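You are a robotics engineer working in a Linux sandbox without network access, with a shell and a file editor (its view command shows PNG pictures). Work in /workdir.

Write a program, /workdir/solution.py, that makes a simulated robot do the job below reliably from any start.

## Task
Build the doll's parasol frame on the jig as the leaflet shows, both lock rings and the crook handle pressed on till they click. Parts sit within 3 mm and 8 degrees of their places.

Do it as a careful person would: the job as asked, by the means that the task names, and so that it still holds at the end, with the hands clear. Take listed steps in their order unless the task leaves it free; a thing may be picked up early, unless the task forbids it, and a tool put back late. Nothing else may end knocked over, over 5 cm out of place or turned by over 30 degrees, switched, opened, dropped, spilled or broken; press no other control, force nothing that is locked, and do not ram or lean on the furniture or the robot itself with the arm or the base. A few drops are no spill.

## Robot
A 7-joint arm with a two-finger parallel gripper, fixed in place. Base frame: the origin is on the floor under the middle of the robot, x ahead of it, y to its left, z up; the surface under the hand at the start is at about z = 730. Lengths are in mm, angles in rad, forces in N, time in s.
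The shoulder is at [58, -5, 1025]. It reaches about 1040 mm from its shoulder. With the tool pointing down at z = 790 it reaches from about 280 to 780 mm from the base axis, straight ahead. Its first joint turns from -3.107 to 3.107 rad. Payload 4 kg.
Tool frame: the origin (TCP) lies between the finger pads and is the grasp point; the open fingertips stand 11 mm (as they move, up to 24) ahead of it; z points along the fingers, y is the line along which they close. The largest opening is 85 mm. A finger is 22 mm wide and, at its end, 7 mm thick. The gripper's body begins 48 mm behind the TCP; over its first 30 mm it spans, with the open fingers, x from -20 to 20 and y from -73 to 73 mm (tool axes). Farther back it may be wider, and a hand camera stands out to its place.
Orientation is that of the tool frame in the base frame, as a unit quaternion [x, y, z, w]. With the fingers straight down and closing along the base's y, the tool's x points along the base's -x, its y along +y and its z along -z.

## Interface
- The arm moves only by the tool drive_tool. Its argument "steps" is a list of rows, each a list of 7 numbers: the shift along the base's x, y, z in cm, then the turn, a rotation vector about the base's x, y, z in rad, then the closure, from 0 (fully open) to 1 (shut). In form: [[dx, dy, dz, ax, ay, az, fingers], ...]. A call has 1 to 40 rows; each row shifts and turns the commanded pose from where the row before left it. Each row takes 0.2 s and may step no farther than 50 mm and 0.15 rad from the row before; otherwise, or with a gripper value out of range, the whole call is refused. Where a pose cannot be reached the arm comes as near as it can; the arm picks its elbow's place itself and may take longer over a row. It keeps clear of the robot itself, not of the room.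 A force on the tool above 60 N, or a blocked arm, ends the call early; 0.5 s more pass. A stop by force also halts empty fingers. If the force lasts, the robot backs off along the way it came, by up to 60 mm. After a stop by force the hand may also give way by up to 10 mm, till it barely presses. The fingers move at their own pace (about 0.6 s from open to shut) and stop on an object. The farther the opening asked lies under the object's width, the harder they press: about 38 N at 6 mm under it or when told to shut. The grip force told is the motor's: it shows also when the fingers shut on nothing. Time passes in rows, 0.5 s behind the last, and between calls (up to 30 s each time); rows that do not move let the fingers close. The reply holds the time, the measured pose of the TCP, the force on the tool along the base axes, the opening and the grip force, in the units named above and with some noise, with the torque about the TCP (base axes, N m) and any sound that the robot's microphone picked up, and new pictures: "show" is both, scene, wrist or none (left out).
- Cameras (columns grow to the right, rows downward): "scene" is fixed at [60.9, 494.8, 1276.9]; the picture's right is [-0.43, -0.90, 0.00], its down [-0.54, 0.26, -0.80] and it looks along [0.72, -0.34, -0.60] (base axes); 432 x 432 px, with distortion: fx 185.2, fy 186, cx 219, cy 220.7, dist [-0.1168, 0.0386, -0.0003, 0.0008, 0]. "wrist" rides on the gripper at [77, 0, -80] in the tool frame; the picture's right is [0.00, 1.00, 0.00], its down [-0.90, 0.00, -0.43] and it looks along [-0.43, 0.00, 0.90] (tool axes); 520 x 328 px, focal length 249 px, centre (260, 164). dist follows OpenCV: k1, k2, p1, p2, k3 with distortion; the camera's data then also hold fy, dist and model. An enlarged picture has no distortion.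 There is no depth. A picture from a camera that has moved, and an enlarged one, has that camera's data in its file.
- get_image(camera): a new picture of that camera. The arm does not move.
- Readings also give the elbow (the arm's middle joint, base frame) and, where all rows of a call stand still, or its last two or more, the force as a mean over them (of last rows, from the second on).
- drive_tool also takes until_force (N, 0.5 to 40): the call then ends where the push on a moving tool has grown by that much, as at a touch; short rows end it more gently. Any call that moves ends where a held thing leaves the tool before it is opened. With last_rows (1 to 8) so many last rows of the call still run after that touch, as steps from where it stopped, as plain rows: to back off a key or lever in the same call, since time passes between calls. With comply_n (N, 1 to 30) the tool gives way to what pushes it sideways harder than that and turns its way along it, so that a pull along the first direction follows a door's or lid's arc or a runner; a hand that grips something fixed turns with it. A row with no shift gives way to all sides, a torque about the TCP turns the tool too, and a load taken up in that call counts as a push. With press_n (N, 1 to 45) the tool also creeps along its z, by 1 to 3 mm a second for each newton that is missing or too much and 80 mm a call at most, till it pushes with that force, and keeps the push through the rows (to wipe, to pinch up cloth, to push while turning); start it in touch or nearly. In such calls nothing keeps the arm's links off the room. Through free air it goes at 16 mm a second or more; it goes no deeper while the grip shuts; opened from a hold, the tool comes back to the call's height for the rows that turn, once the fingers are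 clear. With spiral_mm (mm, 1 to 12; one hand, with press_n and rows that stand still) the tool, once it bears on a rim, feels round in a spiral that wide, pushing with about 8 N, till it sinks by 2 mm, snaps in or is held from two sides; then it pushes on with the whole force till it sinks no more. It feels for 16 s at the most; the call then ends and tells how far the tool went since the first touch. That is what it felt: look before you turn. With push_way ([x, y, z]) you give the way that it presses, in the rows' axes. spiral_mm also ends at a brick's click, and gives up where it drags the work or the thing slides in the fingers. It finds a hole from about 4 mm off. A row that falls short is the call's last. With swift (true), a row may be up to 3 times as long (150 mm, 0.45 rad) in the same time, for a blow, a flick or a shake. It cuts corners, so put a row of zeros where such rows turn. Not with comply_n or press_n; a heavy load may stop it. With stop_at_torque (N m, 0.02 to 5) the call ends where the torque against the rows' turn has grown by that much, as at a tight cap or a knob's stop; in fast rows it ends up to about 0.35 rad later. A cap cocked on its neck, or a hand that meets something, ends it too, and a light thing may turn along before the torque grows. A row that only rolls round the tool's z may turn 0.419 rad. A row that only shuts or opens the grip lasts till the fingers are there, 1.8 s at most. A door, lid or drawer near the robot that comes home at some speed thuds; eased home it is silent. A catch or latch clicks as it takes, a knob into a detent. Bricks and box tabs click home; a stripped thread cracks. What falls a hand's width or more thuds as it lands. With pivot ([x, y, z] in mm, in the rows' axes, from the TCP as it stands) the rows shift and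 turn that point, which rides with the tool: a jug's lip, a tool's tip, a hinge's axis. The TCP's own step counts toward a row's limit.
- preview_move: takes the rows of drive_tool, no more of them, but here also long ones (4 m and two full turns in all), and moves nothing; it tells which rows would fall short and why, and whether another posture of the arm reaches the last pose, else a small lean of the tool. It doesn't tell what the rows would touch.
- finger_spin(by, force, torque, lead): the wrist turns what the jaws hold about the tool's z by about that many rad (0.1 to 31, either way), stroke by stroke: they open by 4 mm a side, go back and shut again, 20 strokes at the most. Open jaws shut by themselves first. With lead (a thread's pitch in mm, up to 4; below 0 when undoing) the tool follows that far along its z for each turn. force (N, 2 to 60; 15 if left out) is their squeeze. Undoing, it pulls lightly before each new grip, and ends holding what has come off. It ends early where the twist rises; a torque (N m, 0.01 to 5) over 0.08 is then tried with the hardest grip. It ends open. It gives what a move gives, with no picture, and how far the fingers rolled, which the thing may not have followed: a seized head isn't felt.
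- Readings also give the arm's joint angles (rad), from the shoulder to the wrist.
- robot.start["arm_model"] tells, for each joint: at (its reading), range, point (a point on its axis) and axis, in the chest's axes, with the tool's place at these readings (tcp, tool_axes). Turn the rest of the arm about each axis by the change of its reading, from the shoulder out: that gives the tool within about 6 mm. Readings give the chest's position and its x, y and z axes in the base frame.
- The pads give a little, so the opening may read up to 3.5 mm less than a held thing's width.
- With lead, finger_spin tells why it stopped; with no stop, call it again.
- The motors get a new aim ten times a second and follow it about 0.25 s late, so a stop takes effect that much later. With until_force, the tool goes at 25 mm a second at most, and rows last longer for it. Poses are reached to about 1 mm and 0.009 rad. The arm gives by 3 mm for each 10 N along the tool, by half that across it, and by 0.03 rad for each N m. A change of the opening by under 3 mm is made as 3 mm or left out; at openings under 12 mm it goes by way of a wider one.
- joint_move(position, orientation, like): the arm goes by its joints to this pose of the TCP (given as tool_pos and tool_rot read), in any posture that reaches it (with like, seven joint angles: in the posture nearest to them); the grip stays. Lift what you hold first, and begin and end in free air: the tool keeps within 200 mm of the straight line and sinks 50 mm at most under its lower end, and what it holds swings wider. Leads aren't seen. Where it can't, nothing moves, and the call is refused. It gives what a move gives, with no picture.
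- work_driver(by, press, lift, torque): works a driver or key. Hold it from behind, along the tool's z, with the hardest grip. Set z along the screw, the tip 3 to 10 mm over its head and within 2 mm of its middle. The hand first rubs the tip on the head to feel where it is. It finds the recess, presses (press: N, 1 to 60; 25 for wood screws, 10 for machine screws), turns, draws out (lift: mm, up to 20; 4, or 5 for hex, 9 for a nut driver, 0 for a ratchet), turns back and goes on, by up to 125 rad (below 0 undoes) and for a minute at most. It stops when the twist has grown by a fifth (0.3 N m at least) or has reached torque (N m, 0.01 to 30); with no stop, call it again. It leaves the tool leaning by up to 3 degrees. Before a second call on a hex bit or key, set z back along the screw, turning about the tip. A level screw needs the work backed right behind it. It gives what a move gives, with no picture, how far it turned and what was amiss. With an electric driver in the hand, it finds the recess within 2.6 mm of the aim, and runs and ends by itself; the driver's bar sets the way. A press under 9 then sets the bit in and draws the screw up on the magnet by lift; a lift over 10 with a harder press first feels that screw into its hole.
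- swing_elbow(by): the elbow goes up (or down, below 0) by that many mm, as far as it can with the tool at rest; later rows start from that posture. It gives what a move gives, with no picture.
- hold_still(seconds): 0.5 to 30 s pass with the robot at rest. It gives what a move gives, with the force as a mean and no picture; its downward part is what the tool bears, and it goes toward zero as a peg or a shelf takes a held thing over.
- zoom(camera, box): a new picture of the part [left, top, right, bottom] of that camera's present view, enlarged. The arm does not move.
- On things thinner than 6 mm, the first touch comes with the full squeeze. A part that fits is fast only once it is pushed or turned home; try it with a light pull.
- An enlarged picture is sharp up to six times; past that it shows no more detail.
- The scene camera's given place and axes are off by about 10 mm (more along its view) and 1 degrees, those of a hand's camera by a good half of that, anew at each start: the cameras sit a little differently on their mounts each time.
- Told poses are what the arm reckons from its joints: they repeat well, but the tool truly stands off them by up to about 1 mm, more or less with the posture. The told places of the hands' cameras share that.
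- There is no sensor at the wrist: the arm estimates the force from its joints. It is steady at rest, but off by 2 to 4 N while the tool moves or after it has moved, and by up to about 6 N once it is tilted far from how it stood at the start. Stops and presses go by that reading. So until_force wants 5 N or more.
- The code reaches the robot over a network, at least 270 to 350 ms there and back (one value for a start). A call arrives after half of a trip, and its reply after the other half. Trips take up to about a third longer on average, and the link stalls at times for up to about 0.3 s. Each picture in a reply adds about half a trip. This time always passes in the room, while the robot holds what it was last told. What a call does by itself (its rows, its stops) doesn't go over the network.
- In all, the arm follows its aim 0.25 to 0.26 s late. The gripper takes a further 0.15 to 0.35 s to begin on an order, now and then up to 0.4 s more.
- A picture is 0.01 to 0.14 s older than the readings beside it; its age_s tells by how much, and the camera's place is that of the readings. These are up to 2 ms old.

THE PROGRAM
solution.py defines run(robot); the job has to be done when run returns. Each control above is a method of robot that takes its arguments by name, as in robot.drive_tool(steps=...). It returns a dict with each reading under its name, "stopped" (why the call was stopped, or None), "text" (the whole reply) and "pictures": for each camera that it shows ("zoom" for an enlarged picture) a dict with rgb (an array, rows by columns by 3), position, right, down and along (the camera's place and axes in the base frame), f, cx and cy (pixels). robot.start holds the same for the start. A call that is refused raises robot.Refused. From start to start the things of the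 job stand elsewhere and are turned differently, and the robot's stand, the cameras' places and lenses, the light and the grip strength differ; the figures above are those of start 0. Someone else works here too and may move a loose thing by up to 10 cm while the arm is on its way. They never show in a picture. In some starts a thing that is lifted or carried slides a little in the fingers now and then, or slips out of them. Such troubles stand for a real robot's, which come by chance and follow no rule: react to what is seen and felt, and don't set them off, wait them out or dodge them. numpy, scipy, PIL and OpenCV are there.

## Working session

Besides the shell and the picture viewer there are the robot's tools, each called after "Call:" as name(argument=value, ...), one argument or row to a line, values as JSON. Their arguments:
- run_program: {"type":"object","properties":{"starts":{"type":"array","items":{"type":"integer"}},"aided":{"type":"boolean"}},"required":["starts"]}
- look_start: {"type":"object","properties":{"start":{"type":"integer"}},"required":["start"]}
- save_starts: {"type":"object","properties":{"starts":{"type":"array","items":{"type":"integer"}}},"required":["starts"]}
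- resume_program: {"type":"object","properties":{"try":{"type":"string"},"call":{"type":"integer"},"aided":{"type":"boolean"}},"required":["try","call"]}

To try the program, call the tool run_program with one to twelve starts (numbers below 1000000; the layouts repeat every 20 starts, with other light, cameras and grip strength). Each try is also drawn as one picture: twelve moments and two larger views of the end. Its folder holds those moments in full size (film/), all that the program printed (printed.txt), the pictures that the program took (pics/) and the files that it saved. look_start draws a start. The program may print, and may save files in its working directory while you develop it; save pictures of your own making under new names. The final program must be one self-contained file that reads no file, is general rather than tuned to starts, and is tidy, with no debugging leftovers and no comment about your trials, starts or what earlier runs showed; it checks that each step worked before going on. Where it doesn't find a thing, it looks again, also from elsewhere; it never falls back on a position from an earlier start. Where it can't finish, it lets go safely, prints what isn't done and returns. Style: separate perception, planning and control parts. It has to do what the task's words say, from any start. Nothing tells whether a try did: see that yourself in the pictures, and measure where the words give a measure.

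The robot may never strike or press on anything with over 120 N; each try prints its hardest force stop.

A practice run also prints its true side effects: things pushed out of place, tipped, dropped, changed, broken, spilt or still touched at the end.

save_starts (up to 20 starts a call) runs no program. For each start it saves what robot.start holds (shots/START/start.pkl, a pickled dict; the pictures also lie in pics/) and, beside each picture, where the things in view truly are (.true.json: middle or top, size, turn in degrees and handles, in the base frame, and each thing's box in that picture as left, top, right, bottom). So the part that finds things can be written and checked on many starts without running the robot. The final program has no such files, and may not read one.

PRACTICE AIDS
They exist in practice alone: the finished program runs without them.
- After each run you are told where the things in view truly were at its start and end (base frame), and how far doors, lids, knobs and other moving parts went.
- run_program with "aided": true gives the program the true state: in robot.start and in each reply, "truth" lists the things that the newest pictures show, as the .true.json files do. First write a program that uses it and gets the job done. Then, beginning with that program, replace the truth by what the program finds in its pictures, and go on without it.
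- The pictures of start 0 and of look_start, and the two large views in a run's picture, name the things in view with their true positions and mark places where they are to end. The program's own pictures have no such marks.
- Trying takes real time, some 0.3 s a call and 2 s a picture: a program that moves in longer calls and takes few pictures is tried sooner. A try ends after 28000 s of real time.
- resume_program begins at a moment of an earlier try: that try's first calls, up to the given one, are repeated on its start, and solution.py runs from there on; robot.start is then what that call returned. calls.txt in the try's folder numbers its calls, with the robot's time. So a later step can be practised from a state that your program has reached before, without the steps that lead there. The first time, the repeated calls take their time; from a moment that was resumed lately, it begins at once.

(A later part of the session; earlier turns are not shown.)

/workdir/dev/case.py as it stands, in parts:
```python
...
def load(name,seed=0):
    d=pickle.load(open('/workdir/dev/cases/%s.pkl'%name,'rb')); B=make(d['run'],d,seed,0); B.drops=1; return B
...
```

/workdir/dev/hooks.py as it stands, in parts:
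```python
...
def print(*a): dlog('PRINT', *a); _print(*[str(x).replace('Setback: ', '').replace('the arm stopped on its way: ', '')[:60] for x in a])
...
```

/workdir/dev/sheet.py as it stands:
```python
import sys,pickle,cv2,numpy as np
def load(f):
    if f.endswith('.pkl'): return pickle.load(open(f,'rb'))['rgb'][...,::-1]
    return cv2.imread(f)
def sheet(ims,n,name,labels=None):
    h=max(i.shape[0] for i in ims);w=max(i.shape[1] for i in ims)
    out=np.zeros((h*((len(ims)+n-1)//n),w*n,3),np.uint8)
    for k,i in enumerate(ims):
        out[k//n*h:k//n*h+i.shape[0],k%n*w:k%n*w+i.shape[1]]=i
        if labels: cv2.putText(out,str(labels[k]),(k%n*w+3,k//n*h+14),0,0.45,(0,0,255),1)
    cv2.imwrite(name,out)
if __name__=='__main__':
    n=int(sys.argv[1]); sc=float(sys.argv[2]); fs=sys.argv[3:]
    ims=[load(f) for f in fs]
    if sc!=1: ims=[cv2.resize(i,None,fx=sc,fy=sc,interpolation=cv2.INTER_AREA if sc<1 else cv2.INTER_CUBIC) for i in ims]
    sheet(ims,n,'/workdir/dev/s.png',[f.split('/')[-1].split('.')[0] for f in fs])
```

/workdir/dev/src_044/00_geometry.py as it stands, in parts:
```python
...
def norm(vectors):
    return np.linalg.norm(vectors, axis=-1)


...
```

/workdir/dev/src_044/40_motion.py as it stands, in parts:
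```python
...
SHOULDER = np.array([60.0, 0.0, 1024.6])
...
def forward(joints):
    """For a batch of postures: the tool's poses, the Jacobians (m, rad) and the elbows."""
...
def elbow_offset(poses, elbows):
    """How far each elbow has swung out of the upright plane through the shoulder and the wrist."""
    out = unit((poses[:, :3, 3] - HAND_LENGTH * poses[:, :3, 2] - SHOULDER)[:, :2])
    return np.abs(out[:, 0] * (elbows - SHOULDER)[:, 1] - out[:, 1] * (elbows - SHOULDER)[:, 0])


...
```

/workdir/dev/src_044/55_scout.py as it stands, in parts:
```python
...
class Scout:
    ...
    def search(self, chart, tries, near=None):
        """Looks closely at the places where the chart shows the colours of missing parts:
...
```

```bash
cd /workdir && sed -n 95,422p src/10_models.py; cat dev/ed.sh; cat dev/drop2.py; cat dev/resume.py
```

```text
def slab_shape(half_x, half_y):
    return Shape().prism(rounded(rectangle(half_x, half_y), 8, 3), 0, SLAB_TOP)


def board_shape():
    """Origin under the middle, y from the hubs' pegs to the crook's socket."""
    board = slab_shape(85, 145)
    board.add(Shape().turned([(13.2, 12), (13.2, 26)], [(7.1, 12), (7.1, 26)]), shift(30, 105))
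    board.add(Shape().turned([(21, 12), (21, 15)], [(15.8, 12), (15.8, 15)]), shift(42, 35))
    for x in (-42, 42):
        board.add(Shape().turned([(4, 12), (4, 21), (3, 22)]), shift(x, -105))
        board.add(Shape().turned([(14, 12), (14, 18)]).turned([(9.5, 18), (9.5, 23)]), shift(x, -35))
    board.add(Shape().turned([(4.5, 12), (4.5, 22)]), shift(-42, 35))
    return board.add(Shape().turned([(7, 12), (7, 16)]).turned([(2.5, 16), (2.5, 22)]), shift(-42, 105))


def rack_shape():
    """Origin under the middle, x along the rods from pin to tip."""
    rack = slab_shape(150, 107.5)
    for x in (-112, -68, -10, 105.3):
        rack.box((x - 4, x + 4), (-100, 100), (12, 22))
        for lane, side in itertools.product(LANES, (1, -1)):
            rack.box((x - 4, x + 4), (lane + side * 3.6, lane + side * 7.4), (22, 26))
    return rack


def leaflet_shape():
    """Origin in the middle of the sheet's lower edge, x towards its back."""
    sheet = np.array([[0, -210, 0], [145, -210, 265], [145, 210, 265], [0, 210, 0]], float)
    return Shape().loop(sheet).solid(np.vstack([sheet, [[193, -210, 0], [193, 210, 0]]]), False)


def fingertip(opening):
    """How far the fingertips stand ahead of the TCP."""
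    return np.sqrt(57.15 ** 2 - (opening / 2 - 5.3) ** 2) - 32.45


@functools.cache
def pads_shape(opening):
    pads, tip, half = Shape(), fingertip(opening), opening / 2
    for side in (1, -1):
        pads.box((-11, 11), (side * half, side * (half + 6.6)), (tip - 37.5, tip))
        pads.box((-8, 8), (side * (half + 6), side * (half + 13.5)), (tip - 40, tip - 6), False)
    return pads


@functools.cache
def links_shape(opening):
    """The fingers behind their pads, the gripper's body and the wrist, in the tool frame."""
    hand, tip, half = Shape(), fingertip(opening), opening / 2
    for side in (1, -1):
        links = ((half, tip - 36), (half + 17, tip - 36), (half + 31, tip - 50),
                 (62 + 0.13 * opening, -62 - 0.33 * opening), (30, -100), (5, -80))
        hand.solid([(x, side * y, z) for x in (-19.5, 19.5) for y, z in links], False)
    hand.box((-20, 20), (-25, 25), (-100, -48), False).box((-55, -30), (-18, 18), (-119, -81), False)
    return hand.solid(np.vstack([circle(r, z, 10) for r, z in ((39, -99), (39, -230), (50, -280), (50, -350))]), False)


@functools.cache
def bulk_shape(opening):
    """All of the hand but the pads, with its cameras."""
    hand = Shape().add(links_shape(opening), np.eye(4)).box((35, 82), (-46, 46), (-165, -130), False)
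    bracket = ((84, -80), (99, -99), (80, -113), (60, -92), (37, -124), (37, -112))
    return hand.solid([(x, y, z) for y in (-16, 16) for x, z in bracket], False)


def tool_axes(side, lean=0.0):
    """The tool pointing down with its camera towards the bearing `side`, and leaning over to it."""
    return turn_z(side) @ turn_x(np.pi) @ turn_y(-lean)


@dataclass(eq=False)
class Body:
    """A shape at a pose. In a fit it may stray from that pose by `slack`, along and about its axes."""
    shape: Shape
    pose: np.ndarray
    slack: tuple = (0,) * 6
    in_hand: bool = False
    score: float = 0.0
    evidence: float = 0.0


@dataclass(eq=False)
class Grip:
    """The tool's pose in a part's frame. A part that is gripped askew may settle into another grip.
    Within `sink` of this pose the fingertips may touch what the part lies on; they are sent so much deeper.
    A grip that isn't firm would slide if the part were pressed home with it."""
    pose: np.ndarray
    width: float
    cost: float
    play: float = 12.0
    settled: "Grip" = None
    sink: float = 0.0
    firm: bool = True

    @property
    def opening(self):
        return max(self.width + self.play, 12.5)

    def moved(self, before=np.eye(4), after=np.eye(4), cost=0.0):
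        return replace(self, pose=before @ self.pose @ after, cost=self.cost + cost,
                       settled=self.settled and self.settled.moved(before, after))


def pinch(width, lean, x, z, cost, play=12.0):
    """The grip, closing along y, that has the pads' lowest corners at x and z."""
    pose = shift(x, 0, z) @ tool_axes(0, lean) @ shift(-11 if lean >= 0 else 11, 0, -fingertip(width))
    return Grip(pose, width, cost, play)


def round_grips(width, floor, top, cost=0.0):
    """Grips across a round side that reaches from floor to top; leaning ones let the stick pass the hand."""
    grips = []
    central = ((0, 11), (15, 6), (25, 2), (32, 1), (38, 1), (44, 1), (45, 3), (45, 8))
    for lean, x in (*central, (0, 18), (0, 4), (10, 15), (22, 14)):
        covered = top - floor - x * np.tan(lean * DEG)
        if covered > 3:
            extra = 6 / covered + (lean / 40) ** 2 + 3 * ((lean, x) not in central)
            grips.append(pinch(width, lean * DEG, x, floor, cost + extra))
    return grips


def side_grips(width, z, leans, cost):
    """Grips across a round side at z that keep the pads off a floor on which that side lies."""
    grips = []
    for lean in np.array(leans) * DEG:
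        depth = min((width / 2 - 0.9 - 11 * abs(np.cos(lean))) / np.sin(lean), 6)
        grips.append(Grip(shift(z=z) @ tool_axes(0, lean) @ shift(z=depth - fingertip(width)), width, cost))
    return with_reversed(grips, 0.3)


def with_flipped(grips, height):
    """Adds the grips that take the part from its other end."""
    return grips + [grip.moved(shift(z=height) @ turn_x(np.pi), cost=1) for grip in grips]


def with_reversed(grips, cost):
    """Adds the same grips with the camera on the other side."""
    return grips + [grip.moved(after=turn_z(np.pi), cost=cost) for grip in grips]


def crook_grips():
    """Grips over the hook, best with the camera where it sees the socket, and across the shaft from any side."""
    over = [pinch(13, lean * DEG, x, 33, 2 + abs(lean) / 30)
            for lean, x in ((0, 15), (15, 9), (-15, -7), (30, 3), (-30, -3))]
    over += [over[0].moved(shift(18, 0, 41) @ turn_y(angle * DEG) @ shift(-18, 0, -41), cost=4)
             for angle in (-90, -45, 45, 90)]
    slanting = [pinch(13, lean * DEG, 22 * np.cos(lean * DEG) - 5.6, 2, 2) for lean in (45, 52)]
    across = [replace(grip, firm=False).moved(turn_z(spin))
              for grip in with_reversed(slanting, 0.3) + side_grips(13, 13, (70, 90, 110), 4)
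              for spin in np.arange(0, 360, 15) * DEG]
    return with_reversed(over, -2.3) + across


# Colours are ranges of brightness, hue (degrees, from yellow towards red) and chroma; see View.tint.
TABLE_TOP = ((-0.5, 0.25), (-53, -32), (0.12, 0.19))
WOOD = ((-1.0, 0.35), (26, 37), (0.33, 0.48))
BAMBOO = ((-0.9, 0.6), (14, 22), (0.3, 0.6))
BLUE = ((-0.8, 0.0), (-143, -127), (0.2, 0.35))
WHITE = ((0.2, 0.9), (-180, 180), (0, 0.11))
BLACK = ((-2.5, -0.7), (-180, 180), (0, 0.12))
GREEN = ((-1.7, -0.4), (-64, -44), (0.35, 0.85))
GOLD = ((-1.2, 0.5), (5, 18), (0.7, 1.8))
RED = ((-1.3, 0.0), (68, 96), (0.6, 1.4))
BROWN = ((-1.4, -0.45), (39, 60), (0.3, 0.7))


@dataclass(eq=False)
class Kind:
    """A kind of part. It looks the same after each of so many turns (0: after any), and perhaps flipped over.
    A view of it agrees with its model by `agreement` at least; see judge.
    `pushes` are like grips, but set the fingertips on top of the part to press it home."""
    name: str
    shape: Shape
    colour: tuple
    grips: list = ()
    turns: int = 1
    flip_height: float = None
    agreement: float = 0.68
    pushes: list = ()

    def twins(self):
        """The poses in which the part looks the same."""
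        count = self.turns or 24
        flips = [np.eye(4)] + ([] if self.flip_height is None else [shift(z=self.flip_height) @ turn_x(np.pi)])
        return [flip @ turn_z(2 * np.pi * k / count) for flip in flips for k in range(count)]

    def with_twins(self, poses):
        return [pose @ twin for pose in poses for twin in self.twins[::1 if self.turns else 2]]

    def middle(self):
        return (self.shape.corners.min(0) + self.shape.corners.max(0)) / 2

    def radius(self):
        return norm(self.shape.corners - self.middle).max()

    def paint(self):
        """The part's colours, each with points that show it and with its weight."""
        return [(self.colour, np.array([corners.mean(0) for _, corners in self.shape.solids]), 1.0)]

    @property
    def marks(self):
        """The points to look at."""
        return self.middle[None]

    def grips_at(self, pose):
        return self.grips

    def resting(self, pose):
        """The part turned as in the pose, with its middle over the origin and its lowest point at z = 0."""
        pose = shift(*-apply(pose, self.middle)) @ pose
        return raised(pose, -apply(pose, self.shape.corners)[:, 2].min())

    def lies(self):
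        """The distinct ways in which the part may lie or lean."""
        ups, symmetries = [], np.array(self.twins)[:, :3, :3]
        for tilt, spin in itertools.product(np.arange(0, 181, 15) * DEG, np.arange(0, 360, 15) * DEG):
            up = np.sin(tilt) * heading(spin) + np.cos(tilt) * UP
            if all((symmetries @ up @ other).max() < np.cos(9 * DEG) for other in ups):
                ups.append(up)
        return [pose for pose in (self.resting(swing(up, UP)) for up in ups) if apply(pose, self.middle)[2] < 35]


@dataclass(eq=False)
class Rod(Kind):
    """A rib or a stretcher: its bar's tip and section, where it is best gripped, at which leans, and its brass."""
    tip: float = 0.0
    section: tuple = ()
    holds: tuple = ()
    leans: tuple = ()
    brass: tuple = ()

    def paint(self):
        return [(self.colour, np.linspace([2, 0, 0], [self.tip - 2, 0, 0], 24), 0.7), (GOLD, np.array(self.brass), 0.3)]

    @property
    def marks(self):
        return np.array([[0, 0, 0], [self.tip, 0, 0]])

    def grips_at(self, pose):
        """Grips across the faces that are nearest to upright, with the pads flat on them or nearer to upright."""
        roll, grips = np.arctan2(-pose[2, 1], pose[2, 2]), []
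        for quarter in range(4):
            askew = wrap(roll - quarter * np.pi / 2)
            shares = (0,) if abs(askew) < 3 * DEG else (0, 1) if abs(askew) < 14 * DEG else (0, 0.5, 1)
            for share, x, lean, under in itertools.product(shares, self.holds, self.leans, (4, 0, -1)):
                if abs(askew) < 55 * DEG:
                    grips.append(self._grip(quarter, share * askew, x, lean * DEG, under))
        return with_reversed(grips, 1.5)

    def _grip(self, quarter, askew, x, lean, under):
        across, upright = self.section[::-1] if quarter % 2 else self.section
        cosine, sine = np.cos(askew), abs(np.sin(askew))
        width, height = across * cosine + upright * sine, upright * cosine + across * sine
        cost = (min(abs(x - self.holds[0]) / 20, 1.2) + 1.5 * max(1 - under, 0) + 5 * sine
                + (quarter % 2) * abs(lean) / 0.3)
        flat = pinch(across, lean, x + np.copysign(11, lean), -height / 2 - under, cost, 7.0 if quarter % 2 else 12.0)
        flat = flat.moved(turn_x(quarter * np.pi / 2))
        return Grip(turn_x(askew) @ flat.pose, width, cost, flat.play,
                    settled=flat if askew else None, sink=1.5 * (under <= 0))


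PIN_ENDS = ((0, 4.6, 0), (0, -4.6, 0))
CLIP_WINGS = tuple((x, y, 8.5) for x in (68, 76) for y in (-4.6, 4.6))
LYING = (60, 75, 90)
CROOK_PUSHES = [Grip(shift(18, 0, 65.4) @ tool_axes(side) @ shift(z=-fingertip(0)), 0, 0)
                for side in np.arange(0, 360, 30) * DEG]
HUB_RIM_GRIPS = with_flipped(round_grips(50.1, 1.5, 12, 0.8) + side_grips(50.1, 7, LYING, 4), 14.5)
CUP_GRIPS = with_flipped(round_grips(30, 1.5, 12.5) + side_grips(30, 6.5, LYING, 4), 13) + round_grips(30, 4, 12.5)

NOTCH = Kind("notch", hub_shape(24), BLACK, round_grips(21, 15.5, 23) + HUB_RIM_GRIPS, turns=6)
RUNNER = Kind("runner", hub_shape(44), GREEN,
              round_grips(21, 22, 43) + side_grips(21, 33, LYING, 4) + HUB_RIM_GRIPS, turns=6)
RING = Kind("lock ring", tube_shape(25, 8, 1, 10.75, 1.4), WHITE,
            round_grips(50, 1.2, 7) + side_grips(50, 4, LYING, 4), turns=0, flip_height=8,
            pushes=[pinch(28, lean * DEG, 0, 8, 0) for lean in (38, 44)])
SLEEVE = Kind("sleeve", tube_shape(8.8, 22, 0.5, 5.35, 1.15), GOLD,
              round_grips(17.6, 4, 21.5) + side_grips(17.6, 13, LYING, 4), turns=0, flip_height=22)
CUP = Kind("tip cup", cup_shape(), GOLD, CUP_GRIPS, turns=0)
COLLAR = Kind("collar", tube_shape(8.95, 11, 2.2, 3.3, 1.05), RED,
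              round_grips(17.8, 1.2, 8.8) + side_grips(17.8, 5.5, LYING, 4), turns=0, flip_height=11, agreement=0.6)
CROOK = Kind("crook handle", crook_shape(), BROWN, crook_grips(), agreement=0.6, pushes=CROOK_PUSHES)
RIB = Rod("rib", rib_shape(), BAMBOO, agreement=0.72, tip=148.7, section=(5, 7.7),
          holds=(50, 44, 22, 100, 120, 141), leans=(8, 4, 0, -12, -22, -32, -42), brass=PIN_ENDS + CLIP_WINGS)
STRETCHER = Rod("stretcher", rod_shape(-3, 86.2, 1.95, 2.9, 1.8), RED, flip_height=0, agreement=0.72, tip=86.2,
                section=(3.9, 5.8), holds=(47, 43, 39, 20, 62, 79), leans=(-20, -25, -15, -32, 0, 12), brass=PIN_ENDS)


@dataclass(eq=False)
class Part(Body):
    kind: Kind = None
    stray: bool = False

    @property
    def middle(self):
        return apply(self.pose, self.kind.middle)


@dataclass(eq=False)
class Fixture:
    """A thing that stands on the table: the level and the outline of its coloured patch, how many times that
    outline repeats in a turn, and the parts that the fixture holds at first."""
    name: str
    shape: Shape
    colour: tuple
    level: float
    patch: np.ndarray
    turns: int
    holds: list = field(default_factory=list)


JIG = Fixture("jig", jig_shape(), BLUE, 16, circle(165, 0, 6), 6)
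LEAFLET = Fixture("leaflet", leaflet_shape(), WHITE, 0, np.c_[rectangle(15, 210) + [15, 0], np.zeros(4)], 1)
BOARD = Fixture("board", board_shape(), WOOD, SLAB_TOP, np.c_[rectangle(85, 145), np.zeros(4)], 2,
                [(RING, shift(-42, -35, 18)), (RING, shift(42, -35, 18)), (SLEEVE, shift(-42, 35, 12)),
                 (COLLAR, shift(-42, 105, 16)), (CROOK, shift(29.8, 105, 12.4) @ turn_y(3.7 * DEG))])
RACK = Fixture("rack", rack_shape(), WOOD, SLAB_TOP, np.c_[rectangle(150, 107.5), np.zeros(4)], 2,
               [(RIB, shift(-25, lane, 25.85)) for lane in LANES]
               + [(STRETCHER, shift(-132, lane, 24.9)) for lane in LANES])
FIXTURES = (JIG, BOARD, RACK, LEAFLET)
#!/bin/bash
# ed.sh < script : runs an edit script with the helpers
cd /workdir/dev && (echo "from ed import *"; cat) > /tmp/e.py && PYTHONPATH=/workdir/dev python3 /tmp/e.py

# ---------------- dev: forced drops while lowering ----------------
_lower2 = Builder.lower; _DROPPED = set(); _RNG = [None]; _NEG = set()
def _dlower(self, tool, tight=(), past=2.0):
    if _RNG[0] is None: _RNG[0] = np.random.default_rng(int(abs(self.jig.pose[0, 3] * 1000)))
    rng = _RNG[0]; step = self.left[0]
    if self.held and tight and step not in _DROPPED:
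        _DROPPED.add(step)
        if not isinstance(step.kind, Rod) or rng.random() < 0.25:
            arm = self.arm; h = arm.aim[2, 3] - tool[2, 3]
            to = h * rng.choice([1, rng.uniform(0.1, 1)])
            arm.move(raised(tool, h), 10)
            arm.drive(along([arm.aim, raised(tool, to)], 3)[1:] + [raised(tool, to)], until_force=TOUCH)
            dlog('PRINT FORCED DROP %s at %.0f of %.0f' % (step.kind.name, to, h))
            asked = arm.asked_opening
            arm.set_opening(self.grip.width + 5); arm.drive([arm.aim] * 2); arm.set_opening(asked); arm.gripping = True
            arm.slipped = True
            self.check_hold()
    return _lower2(self, tool, tight, past)
Builder.lower = _dlower
_fetch2 = Builder.fetch
def _dfetch(self, step):
    if not isinstance(step.kind, Rod) and step not in _NEG:
        _NEG.add(step)
        p = self.examine(Part(step.kind.shape, self.goals(step)[0], kind=step.kind), True)
        dlog('PRINT NEGATIVE %s %s' % (step.kind.name, 'none' if p is None else 'FALSE POSITIVE %s' % p.middle))
    return _fetch2(self, step)
Builder.fetch = _dfetch


# ---------------- dev resume ----------------
import glob
_SH={f.name:f for f in FIXTURES}
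_KI={k.name.replace(' ',''):k for k in KIT}
def _load(run,n):
    d=pickle.load(open('/workdir/runs/%s/v%03d.pkl'%(run,n),'rb')); d['rgb']=cv2.imdecode(d['png'],1); return d
def restore(robot,run,n,charts=11):
    d=_load(run,n)
    if 'wrist' not in robot.start.get('pictures',{}):
        robot.start.setdefault('pictures',{}).update(robot.get_image(camera='wrist')['pictures'])
    if 'tool_pos' not in robot.start or 'joint angles' not in robot.start:
        robot.start.update({k:v for k,v in robot.hold_still(seconds=0.5).items() if k!='pictures'})
    B=Builder(Arm(robot)); L=B.arm.lens; L.pose,L.told_places=d['lens'][0],[d['lens'][1]]*15; L.balance([View(_load(run,k),L,85) for k in range(1,8)])
    B.arm.asked_opening=d['asked']
    if d['grip']: B.grip=Grip(d['grip'][0],d['grip'][1],0,d['grip'][2]); B.dithers=iter(DITHER)
    for a,p,h,pl in d['state']:
        if a in _SH: B.fixtures[_SH[a]]=Body(_SH[a].shape,p)
        else:
            B.parts.append(Part(_KI[a].shape,p,in_hand=h,kind=_KI[a]))
            if pl is not None: B.done[LEAFLET_STEPS[pl]]=B.parts[-1]
    B.chart=Chart([View(_load(run,k),L,85) for k in range(1,charts+1)],*WORKSPACE)
    B.survey=lambda:None
    return B
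```

```bash
cd /workdir && grep -h -m3 "robot's body" runs/047_start4/log.txt | cut -c1-400; echo; grep -l "robot's body" runs/*/log.txt | head -30; echo; grep -h -c "robot's body" runs/047_start4/log.txt; cat runs/048*/printed.txt | cut -c1-300 | head -30; cat dev/hooks.py | head -80
```

```text
  #430 1100.0s drive_tool5 up110  pos [244.1 388.3 860.3] F [ 0.2 -0.8 -0.8] w 16.0  out of reach, approached as far as the arm can: row 1 (row 1: the arm would meet the robot's body; short by 13.0 mm and 0.0 rad)
  #431 1101.0s drive_tool5 up30  pos [244.1 388.3 860.3] F [ 0.2 -0.8 -0.8] w 16.0  out of reach, approached as far as the arm can: row 1 (row 1: the arm would meet the robot's body; short by 3.0 mm and 0.0 rad)
  #432 1102.1s drive_tool5 up30  pos [244.1 388.3 860.3] F [ 0.2 -0.8 -0.8] w 16.0  out of reach, approached as far as the arm can: row 1 (row 1: the arm would meet the robot's body; short by 3.0 mm and 0.0 rad)

runs/015_start10/log.txt
runs/018_start10/log.txt
runs/047_start4/log.txt

9
[ 1.953  0.628  1.019  2.011  2.539 -0.682 -0.358] [244.9, 388.2, 861.0] [-26.2, 236.9, 1361.9]
[0, 0, 1] would fall short: row 1 (row 1: the arm would meet the robot's body; short by 9.0 mm and 0.0 rad; another posture of the arm reaches the last pose)
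[0, 0, -1] every row is in reach
[1, 0, 0] every row is in reach
[-1, 0, 0] would fall short: row 1 (row 1: the arm would meet the robot's body; short by 9.0 mm and 0.0 rad; another posture of the arm reaches the last pose)
[0, 1, 0] every row is in reach
[0, -1, 0] would fall short: row 1 (row 1: the arm would meet the robot's body; short by 9.0 mm and 0.0 rad; another posture of the arm reaches the last pose)
[3, -3, 0] every row is in reach
[0, 0, 5] would fall short: row 1 (row 1: the arm would meet the robot's body; short by 49.0 mm and 0.0 rad; another posture of the arm reaches the last pose)
[3, 3, 3] every row is in reach
turn 0.1 every row is in reach
turn -0.1 every row is in reach
turn 0.5 would fall short: row 1 (row 1: the arm would meet the robot's body; short by 0.0 mm and 0.471 rad; another posture of the arm reaches the last pose)
turn -0.5 every row is in reach
[ 1.25992179e+00  4.15502452e-01  2.10092692e-16  1.96114178e+00
 -2.83515094e+00 -6.60618752e-01 -1.23240279e+00]
jm time: 1118.2
tool_pos: [245.1, 388.4, 881.3]
tool_rot: [-0.131, 0.985, 0.017, 0.11]
force: [-0.5, -0.7, 0.8]
moment: [-0.04, -0.01, 0.0]
width: 16.0
gripper_force: 0.0
joint angles: [1.215, 0.419, -0.056, 1.958, -2.801, -0.667, -1.258]
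elbow: [123.9, 158.1, 1408.9]
chest position: [0.0, 0.1, 1024.6]
chest axes: [[1.0, 0.0, 0.0], [0.0, 1.0, 0.0], [0.0, 0.0, 1.0]]


# ---------------- dev hooks ----------------
import pickle, time, sys
np.set_printoptions(precision=2, suppress=True, linewidth=200)
_log = open('log.txt', 'a', buffering=1)
def dlog(*a): _log.write(' '.join(map(str, a)) + '\n')
def D6(a, b): return twist_between(a, b) * [1, 1, 1, 57.3, 57.3, 57.3]
class Spy:
    def __init__(s, robot): s._r = robot; s.n = 0; s.t = 0; s.truth = None
    def __getattr__(s, name):
        f = getattr(s._r, name)
        if name in ('start', 'Refused'): return f
        def g(**kw):
            r = f(**kw); s.n += 1
            s.truth = r.get('truth')
            if 'tool_pos' in r:
                known = ('time', 'tool_pos', 'tool_rot', 'force', 'moment', 'width', 'gripper_force', 'joint angles', 'elbow', 'chest', 'stopped in')
                extra = [l for l in r['text'].split('\n') if l and not l.startswith(known) and not l.startswith(('truth', 'joints allow', 'mean force'))]
                st = kw.get('steps'); s.t = r['time']
                top = ' up%.0f' % (10 * np.cumsum(np.array(st)[:, 2]).max()) if st else ''
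                dlog('  #%d %.1fs %s%s%s %s pos %s F %s w %.1f %s %s' % (s.n, r['time'], name, len(st) if st else '', top, {k: v for k, v in kw.items() if k not in ('steps', 'position', 'orientation', 'like')} or '', np.array(r['tool_pos']), np.array(r['force']), r['width'], (r['stopped'] or '').split(';')[0], ' | '.join(extra)[:200]))
            return r
        return g
_fit = fit; _nfit = [0]
def _name(b):
    if getattr(b, 'kind', None): return b.kind.name.replace(' ', '')
    return {id(f.shape): f.name.replace(' ', '') for f in [*FIXTURES, *KIT]}.get(id(b.shape), 'body')
def _draw(v, bodies, others):
    im = (255 * (v.rgb[..., ::-1] / 255.) ** 0.75).astype(np.uint8).copy()
    for b in bodies:
        pts, px, n = v.edge_samples(b, [*bodies, *others], 4)
        if not len(pts): continue
        w, s = v.steps(px, n, 3); ok = (s * np.exp(-0.5 * w ** 2)).max(1) > 0.3
        for p, o in zip(np.round(px).astype(int), ok): im[p[1], p[0]] = (0, 255, 0) if o else (255, 0, 255)
    return im
def _save(views, bodies, others, caller):
    for k, v in enumerate(views):
        cv2.imwrite('f%03d%s_%s_%s.jpg' % (_nfit[0], 'abcdefghijklmnop'[k] if len(views) > 1 else '', caller, _name(bodies[0])), _draw(v, bodies, [o for o in others if o not in bodies]), [1, 92])
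def fit(views, bodies, others=(), *a, **kw):
    caller = sys._getframe(1).f_code.co_name
    before = [b.pose for b in bodies]; out = _fit(views, bodies, others, *a, **kw)
    if caller in ('best_fit', 'judge', 'follow_in_hand'): return out
    _nfit[0] += 1
    dlog('fit%d %s' % (_nfit[0], caller), *['%s %.2f d %s' % (_name(b), b.score, D6(p, b.pose)) for b, p in zip(bodies, before)])
    if caller == 'sight': dlog('    in hand off grip', D6(inverse(BUILDER[0].grip.pose), bodies[0].pose))
    if kw.get('lens_slack') is not None: dlog('  lens', D6(np.eye(4), views[0].lens.pose), 'told', D6(NOMINAL_MOUNT, views[0].lens.told))
    _save(views, bodies, others, caller)
    return out
_judge = judge; _trials = []
def judge(part, views, others, reach):
    caller = sys._getframe(1).f_code.co_name; before = part.pose
    w = _judge(part, views, others, reach)
    if caller in ('best_trial', 'follow_up'): _trials.append((w, part)); return w
    if caller == 'shows': caller = sys._getframe(2).f_code.co_name
    _nfit[0] += 1
    dlog('fit%d %s %s worth %.2f edge %.2f d %s' % (_nfit[0], caller, _name(part), w, part.score, D6(before, part.pose)))
    if caller != 'review' or w < 0.7: _save(views, [part], others, caller)
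    return w
_locate = locate
def locate(kind, views, place, others):
    _trials.clear(); t = time.process_time(); p = _locate(kind, views, place, others); _nfit[0] += 1
    _trials.sort(key=lambda t: -t[0]); b = p or _trials[0][1]
    dlog('fit%d locate %s %s mid %s up %s cpu %.1f |' % (_nfit[0], kind.name, 'FOUND' if p else 'none', b.middle, b.pose[2, :3], time.process_time() - t), *['%.2f/%.2f/%.0f%s' % (w, t.score, apart(kind, t.pose, b.pose), '*' * (t is p)) for w, t in _trials[:6]])
    _save(views, [b], others, 'locate')
    return p
_follow_up = follow_up
def follow_up(part, view, others):
    _trials.clear(); before = part.pose; ok = _follow_up(part, view, others); _nfit[0] += 1
    dlog('fit%d take %s %s d %s |' % (_nfit[0], _name(part), ok, D6(before, part.pose)), *['%.2f' % w for w, t in _trials])
    _save([view], [part], others, 'take')
    return ok
_polish = polish
def polish(part, views, others):
    _trials.clear(); t = time.process_time(); p = _polish(part, views, others); _nfit[0] += 1
    _trials.sort(key=lambda t: -t[0]); b = p or _trials[0][1]
    dlog('fit%d polish %s %s mid %s up %s moved %.0f cpu %.1f |' % (_nfit[0], part.kind.name, 'FOUND' if p else 'none', b.middle, b.pose[2, :3], apart(b.kind, b.pose, part.pose), time.process_time() - t), *['%.2f/%.2f' % (w, t.score) for w, t in _trials[:1]], 'rival', *['%.2f/%.0f' % (w, apart(b.kind, t.pose, b.pose)) for w, t in _trials if apart(b.kind, t.pose, b.pose) > 3][:2])
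    _save(views, [b], others, 'polish')
    return p
_best_fit = best_fit
```

```bash
cd /workdir/dev && cat > mast2.py <<'E'
from devlib import *
import re
rows=[]
for f in glob.glob('/workdir/runs/03[7-9]*/log.txt')+glob.glob('/workdir/runs/04*/log.txt')+glob.glob('/workdir/runs/01[58]_start10/log.txt'):
    for l in open(f):
        k=re.search(r' q \[(.*)\]',l)
        if k: rows.append((f.split('/')[-2],l.split()[0],np.array(k.group(1).split(),float)))
q=np.array([r[2] for r in rows]); P,_,E=forward(q)
M=np.array([-65,165.])-SHOULDER[:2]; U=(E-SHOULDER)[:,:2]
t=np.clip(U@M/np.maximum((U*U).sum(1),1),0,1); d=norm(M-t[:,None]*U)
for i in np.argsort(d)[:22]: print(rows[i][:2],q[i],E[i].round(),d[i].round(),elbow_offset(P,E)[i].round(), P[i,:3,3].round())
print(np.percentile(d,[0.1,1,5,20]),len(d))
E
python3 mast2.py; grep -h -m2 "robot's body" ../runs/015_start10/log.txt ../runs/018_start10/log.txt | cut -c1-300
```

```text
('047_start15', 'pic102') [ 1.96  0.79  0.54  1.64 -0.28  0.64 -0.69] [ -42.  281. 1321.] 61.0 85.0 [ 92. 553. 811.]
('042_start184', 'pic114') [ 1.94  0.86  0.23  1.36  0.03  0.75 -0.84] [ -44.  302. 1299.] 64.0 27.0 [-34. 621. 814.]
('047_start4', 'pic118') [ 1.94  0.62  1.    2.    2.57 -0.68 -0.39] [ -17.  232. 1367.] 67.0 145.0 [247. 390. 863.]
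('039_start177', 'pic70') [ 1.91  1.05  0.28  0.94 -0.    1.06 -1.17] [ -50.  348. 1234.] 69.0 27.0 [-24. 683. 813.]
('037_start136', 'pic44') [ 1.91  0.98  0.38  1.49  0.78  0.5  -1.79] [ -45.  333. 1259.] 70.0 63.0 [163. 661. 798.]
('042_start191', 'pic39') [ 1.91  0.96  0.48  1.41  0.18  0.54 -1.18] [ -44.  329. 1266.] 70.0 76.0 [147. 660. 802.]
('042_start191', 'pic44') [ 1.91  0.96  0.32  1.5   0.86  0.52 -1.85] [ -44.  329. 1266.] 70.0 51.0 [140. 662. 801.]
('038_start147', 'pic70') [ 1.91  0.94  0.52  1.28 -0.29  0.82 -0.64] [ -42.  324. 1273.] 70.0 75.0 [ 71. 646. 812.]
('042_start191', 'pic43') [ 1.9   1.27  0.21  0.65  0.56  1.02 -1.46] [ -59.  384. 1149.] 71.0 11.0 [ 35. 797. 811.]
('038_start152', 'pic101') [ 1.9   1.08  0.32  0.88 -0.07  1.06 -0.92] [ -49.  355. 1223.] 71.0 31.0 [-23. 703. 812.]
('038_start156', 'pic62') [ 1.9   0.98  0.37  1.49  0.78  0.5  -1.79] [ -42.  334. 1259.] 72.0 61.0 [164. 660. 795.]
('038_start156', 'pic57') [ 1.9   0.98  0.53  1.4   0.09  0.53 -1.12] [ -42.  334. 1259.] 72.0 85.0 [168. 662. 799.]
('038_start156', 'pic61') [ 1.89  1.29  0.32  0.62  0.45  1.02 -1.42] [ -56.  388. 1141.] 73.0 21.0 [ 65. 801. 812.]
('037_start136', 'pic43') [ 1.89  1.29  0.3   0.62  0.47  1.02 -1.44] [ -56.  388. 1141.] 73.0 19.0 [ 61. 801. 811.]
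('038_start156', 'pic56') [ 1.89  1.24  0.58  0.7  -0.04  1.   -1.12] [ -54.  381. 1161.] 73.0 53.0 [ 89. 779. 811.]
('042_start191', 'pic90') [ 1.89  1.2   0.18  0.61  0.17  1.21 -1.24] [ -52.  376. 1177.] 73.0 6.0 [-43. 736. 813.]
('042_start191', 'pic38') [ 1.89  1.2   0.44  0.74  0.12  0.98 -1.19] [ -52.  376. 1177.] 73.0 40.0 [ 65. 774. 816.]
('037_start132', 'pic42') [ 1.89  1.16  0.4   0.83  0.13  0.86 -1.05] [ -50.  370. 1193.] 73.0 40.0 [ 52. 780. 815.]
('042_start195', 'pic87') [ 1.89  1.04  0.27  0.97  0.    1.02 -1.08] [ -43.  348. 1238.] 73.0 27.0 [-15. 685. 810.]
('037_start136', 'pic39') [ 1.89  0.98  0.53  1.38  0.08  0.54 -1.1 ] [ -38.  335. 1259.] 73.0 84.0 [171. 668. 804.]
('042_start191', 'pic76') [ 1.89  0.94  0.28  1.21  0.15  0.92 -1.43] [ -35.  326. 1273.] 74.0 34.0 [ 47. 638. 817.]
('037_start136', 'pic38') [ 1.88  1.23  0.54  0.7  -0.01  1.01 -1.14] [ -49.  381. 1165.] 75.0 49.0 [ 85. 776. 812.]
[ 69.61  97.5  147.66 196.95] 4115
  #7 17.5s drive_tool8  pos [ 310.4  379.9 1150.2] F [-0.9  1.2 -1.9] w 85.1  out of reach, approached as far as the arm can: row 7 (row 7: the arm would meet the robot's body; short by 22.0 mm and 0.035 rad) | joints allow a turn about the tool's z of: [4.014, -0.175]
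{'stopped': None, 'text': "would fall short: row 1 (row 1: the arm would meet the robot's body; short by 51.0 mm and 0.0 rad; no clear posture reaches the last pose from here)", 'would fall short': "row 1 (row 1: the arm would meet the robot's body; short by 51.0 mm and 0.0 rad; no clear posture rea
```

```bash
cd /workdir/dev && cat > moved.py <<'E'
import pickle,glob,numpy as np,os
out=[]
runs=sorted(glob.glob('/workdir/runs/03[6-9]_*')+glob.glob('/workdir/runs/04[0-4]_*'))
for r in runs:
    fs=sorted(glob.glob(r+'/v[0-9][0-9][0-9].pkl'))
    first={};last={}
    for f in fs[:14]+fs[14::6]:
        d=pickle.load(open(f,'rb'))
        for t in d.get('truth') or []:
            n=t.get('name'); c=t.get('centre')
            if c is None: continue
            first.setdefault(n,np.array(c)); last[n]=np.array(c)
    mv={n:np.linalg.norm(last[n]-first[n]).round(1) for n in first if any(k in n for k in ('jig','board','rack','leaflet','tray','stand'))}
    print(os.path.basename(r),{k:v for k,v in mv.items() if v>1} , len(mv))
E
python3 moved.py | awk '{print}' | grep -v "{} " | head -30; sed -n '/^def best_fit/,/^def /p' ../src/20_fitting.py; sed -n '/^def crook_shape/,/^def /p' ../src/10_models.py
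```

```text
def best_fit(views, body, poses, others, reach):
    """Fits the body from each of the poses, and leaves it at the one with the most evidence."""
    others = [other for other in others if other is not body]
    trials = [Body(body.shape, pose, body.slack, body.in_hand) for pose in poses]
    for trial in trials:
        fit(views, [trial], others, reach)
    best = max(trials, key=lambda trial: trial.evidence)
    body.pose, body.score, body.evidence = best.pose, best.score, best.evidence
    return trials
def crook_shape():
    """Origin in the middle of the socket's mouth, the hook towards x."""
    sections = [shift(18, 0, 41) @ turn_y(angle) @ shift(-18) for angle in np.linspace(0, 3.45, 25)]
    crook = Shape().turned([(6.5, 0), (6.5, 16.6), (6.5, 41.1)]).bend(sections, 6.4)
    return crook.loop(apply(sections[-1], circle(6.4)))


def rod_shape(near, far, half_width, half_height, bevel):
```

```bash
cd /workdir/dev && python3 moved.py | awk '{print $NF}' | sort | uniq -c; python3 - <<'E'
import pickle,glob
d=pickle.load(open(sorted(glob.glob('/workdir/runs/047_start15/v[0-9]*.pkl'))[5],'rb'))
print([ (t.get('name'), list(t.keys())) for t in d['truth']][:6])
E
```

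```text
     24 0
      1 2
     12 4
[('short black notch', ['name', 'centre', 'size', 'yaw', 'tilt', 'foot_top_z']), ('yellow stop sleeve', ['name', 'centre', 'size', 'yaw', 'tilt', 'foot_top_z']), ('tall green runner', ['name', 'centre', 'size', 'yaw', 'tilt', 'foot_top_z']), ('gold tip cup', ['name', 'centre', 'size', 'yaw', 'tilt', 'foot_top_z']), ('long bamboo rib', ['name', 'centre', 'size', 'yaw', 'tilt', 'foot_top_z']), ('red stretcher', ['name', 'centre', 'size', 'yaw', 'tilt', 'foot_top_z'])]
```

```bash
cd /workdir && sed -n '/^def fit(/,/^def best_fit/p' src/20_fitting.py; grep -n "FIXTURE_SCORE =" src/*.py; sed -n '/def find_fixture/,/def spots/p' src/30_finding.py; cat dev/devlib.py | head -50
```

```text
def fit(views, bodies, others=(), reach=8.0, lens_slack=None, wobble=0.0, finest=1.0):
    """Moves the bodies until their edges lie on those in the pictures, and scores each from 0 to 1.

    reach is how far off (pixels) they may be at first. With lens_slack the camera's place on the hand is
    fitted too; with wobble (mm) so is each picture's place, which may be about that far from the told one.
    """
    lens = views[0].lens
    movers = [*bodies, *([lens] if lens_slack is not None else [])]
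    slack = np.concatenate([body.slack for body in bodies] + [lens_slack] * (lens_slack is not None)
                           + [np.r_[[wobble] * 3, [wobble / 600] * 3]] * len(views))
    free = slack > 0
    origins, told = [mover.pose for mover in movers], [view.tool @ view.mount for view in views]
    total = np.zeros(len(slack))
    rounds = max(int(np.ceil(np.log2(max(reach / finest, 1)))), 1)
    for width in [*np.geomspace(reach / 1.5, finest, rounds + 1), finest]:
        rates, places, strengths, shares, owners = [], [], [], [], []
        for v, view in enumerate(views):
            for b, body in enumerate(bodies):
                points, pixels, normals = view.edge_samples(body, [*others, *bodies], 4.0 + width)
                if not len(points):
                    continue
                rate = np.zeros((len(points), len(slack)))
                rate[:, 6 * b:6 * b + 6], by_camera = pixel_rates(view, body, points, normals)
                if lens_slack is not None:
                    rate[:, 6 * len(bodies):6 * len(movers)] = by_camera
                if not body.in_hand:
                    rate[:, 6 * (len(movers) + v):6 * (len(movers) + v + 1)] = by_camera
                where, strength = view.steps(pixels, normals, int(2.5 * width) + 1)
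                rates.append(rate[:, free] * slack[free])
                places.append(where)
                strengths.append(strength)
                shares.append(np.full(len(points), min(1.0, SAMPLES_PER_VIEW / len(points))))
                owners.append(np.full(len(points), b))
        if not rates:
            for body in bodies:
                body.score = body.evidence = 0.0
            break
        rates, places, strengths, shares, owners = map(np.concatenate, (rates, places, strengths, shares, owners))
        step, so_far = np.zeros(free.sum()), total[free] / slack[free]
        for _ in range(8):
            likeness = strengths * np.exp(-0.5 * ((places - (rates @ step)[:, None]) / width) ** 2)
            support = likeness.sum(1)
            aim = (likeness * places).sum(1) / np.maximum(support, 1e-9)
            weight = shares * support / (support + 0.25) / (0.6 * width) ** 2
            normal = rates.T @ (rates * weight[:, None]) + np.eye(len(step))
            step = np.linalg.solve(normal, rates.T @ (weight * aim) - so_far)
        total[free] += step * slack[free]
        for k, (mover, origin) in enumerate(zip(movers, origins)):
            mover.pose = nudged(origin, total[6 * k:6 * k + 6])
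        if wobble:
            for k, (view, place) in enumerate(zip(views, told), len(movers)):
                view.tool = nudged(place @ lens.pose, total[6 * k:6 * k + 6]) @ inverse(view.mount @ lens.pose)
        for b, body in enumerate(bodies):
            mine = owners == b
            body.score = float(likeness[mine].max(1).sum() / (mine.sum() + 5))
            body.evidence = (body.score - CHANCE_SCORE) * np.sqrt(mine.sum())


def best_fit(views, body, poses, others, reach):
src/30_finding.py:9:FIXTURE_SCORE = 0.45
    def find_fixture(self, fixture):
        """The score and the pose with which the fixture's patch best covers its colour, with table top around it."""
        colours = self.colours(fixture.colour, fixture.level) - self.colours(TABLE_TOP, fixture.level)
        stencil, matches = Chart([], np.zeros(2), norm(fixture.patch).max() + 40, self.cell), []
        for yaw in np.arange(0, 2 * np.pi / fixture.turns, 2.5 * DEG):
            patch, whole = apply(turn_z(yaw), fixture.patch), apply(turn_z(yaw), fixture.shape.corners)
            inside = stencil.footprint(patch)
            around = stencil.footprint(patch, 20) & ~inside & ~stencil.footprint(whole)
            kernel = inside / inside.sum() - around / around.sum()
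            score = cv2.filter2D(colours, -1, kernel, borderType=cv2.BORDER_CONSTANT)
            matches.append((score.max() / 2, level_pose([*self.places.reshape(-1, 2)[score.argmax()], TABLE_Z], yaw)))
        return max(matches, key=lambda match: match[0])

    def table(self):
        """The cells of the table top, with all that stands on it."""
        bare = cv2.morphologyEx((self.colours(TABLE_TOP, 0) > 0.6).astype(np.uint8), cv2.MORPH_OPEN, np.ones((3, 3)))
        _, labels, stats, _ = cv2.connectedComponentsWithStats(bare)
        large = np.flatnonzero(stats[1:, cv2.CC_STAT_AREA] * self.cell ** 2 > 100 ** 2) + 1
        return cv2.erode(self.footprint(self.places[np.isin(labels, large)]) if len(large) else bare, np.ones((3, 3)))

    def read(self, values, points):
        """Values that are given for the cells, at these points."""
        return map_coordinates(values, ((points[:, :2] - self.places[0, 0]) / self.cell).T[::-1], order=1)

    def inland(self, points):
        """How far these points are from the table's edge."""
        return self.read(self._edge_distances, points) * self.cell

    def _edge_distances(self):
        return cv2.distanceTransform(self.table, cv2.DIST_L2, 5)

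    def table_in(self, view):
        """The view's pixels that look onto the table."""
        return cv2.warpPerspective(self.table.astype(np.float32), self.mapping(view, 0), tuple(view.size))

    def spots(self, kind, clues):
import sys,glob,pickle,json,os,time
sys.path.insert(0,'/workdir/dev')
from sheet import sheet
for _f in sorted(glob.glob('/workdir/src/*.py')):
    exec(compile(open(_f).read(),_f,'exec'),globals())
np.set_printoptions(precision=2,suppress=True,linewidth=170)
def overlay(v,bodies,others=(),scale=1,spacing=4,gamma=0.75,crop=None):
    im=(255*(v.rgb[...,::-1]/255.)**gamma).astype(np.uint8)
    im=cv2.resize(im,None,fx=scale,fy=scale,interpolation=cv2.INTER_CUBIC); allpx=[]
    for b in bodies:
        pts,px,n=v.edge_samples(b,[*bodies,*others],spacing)
        if not len(pts): continue
        allpx.append(px)
        w,s=v.steps(px,n,3); ok=(s*np.exp(-0.5*w**2)).max(1)>0.3
        for p,o in zip(px,ok):
            q=np.round((p+0.5)*scale-0.5).astype(int)
            im[max(q[1],0):q[1]+1+(scale>1),max(q[0],0):q[0]+1+(scale>1)]=(0,255,0) if o else (255,0,255)
    if crop and allpx:
        c=(np.vstack(allpx).min(0)+np.vstack(allpx).max(0))/2*scale; h=np.array(crop)//2
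        c=np.clip(c,h,np.maximum(np.array(im.shape[1::-1])-h,h)).astype(int); im=im[c[1]-h[1]:c[1]+h[1],c[0]-h[0]:c[0]+h[0]]
    return im
SH={f.name:f.shape for f in FIXTURES}
KI={k.name.replace(' ',''):k for k in (NOTCH,RUNNER,RING,SLEEVE,CUP,COLLAR,CROOK,RIB,STRETCHER)}
def raw_pic(run,n):
    d=pickle.load(open(glob.glob('/workdir/runs/%s/v%03d.pkl'%(run,n))[0],'rb')); d['rgb']=cv2.imdecode(d['png'],1); return d
_TONE={}
def lens_of(run,d):
    L=Lens()
    if 'lens' in d: L.pose,L.told_places=d['lens'][0],[d['lens'][1]]
    else: L.pose,L.told_places=inverse(NOMINAL_MOUNT)@d['mount'],[np.zeros(6)]
    if True:
        if run not in _TONE:
            L.balance([View(raw_pic(run,k),L,85) for k in range(1,8) if glob.glob('/workdir/runs/%s/v%03d.pkl'%(run,k))]); _TONE[run]=L.table_places,L.table_tones
        L.table_places,L.table_tones=_TONE[run]
    return L
def load_pic(run,n,lens=None):
    """view and the world as believed when it was taken"""
    d=raw_pic(run,n); v=View(d,lens or lens_of(run,d),d['width']); v.raw=d
    W=[Body(SH[a],p) if a in SH else Part(KI[a].shape,p,in_hand=h,kind=KI[a]) for a,p,h,pl in d['state']]
    return v,W
def D6(a,b): return twist_between(a,b)*[1,1,1,57.3,57.3,57.3]
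```

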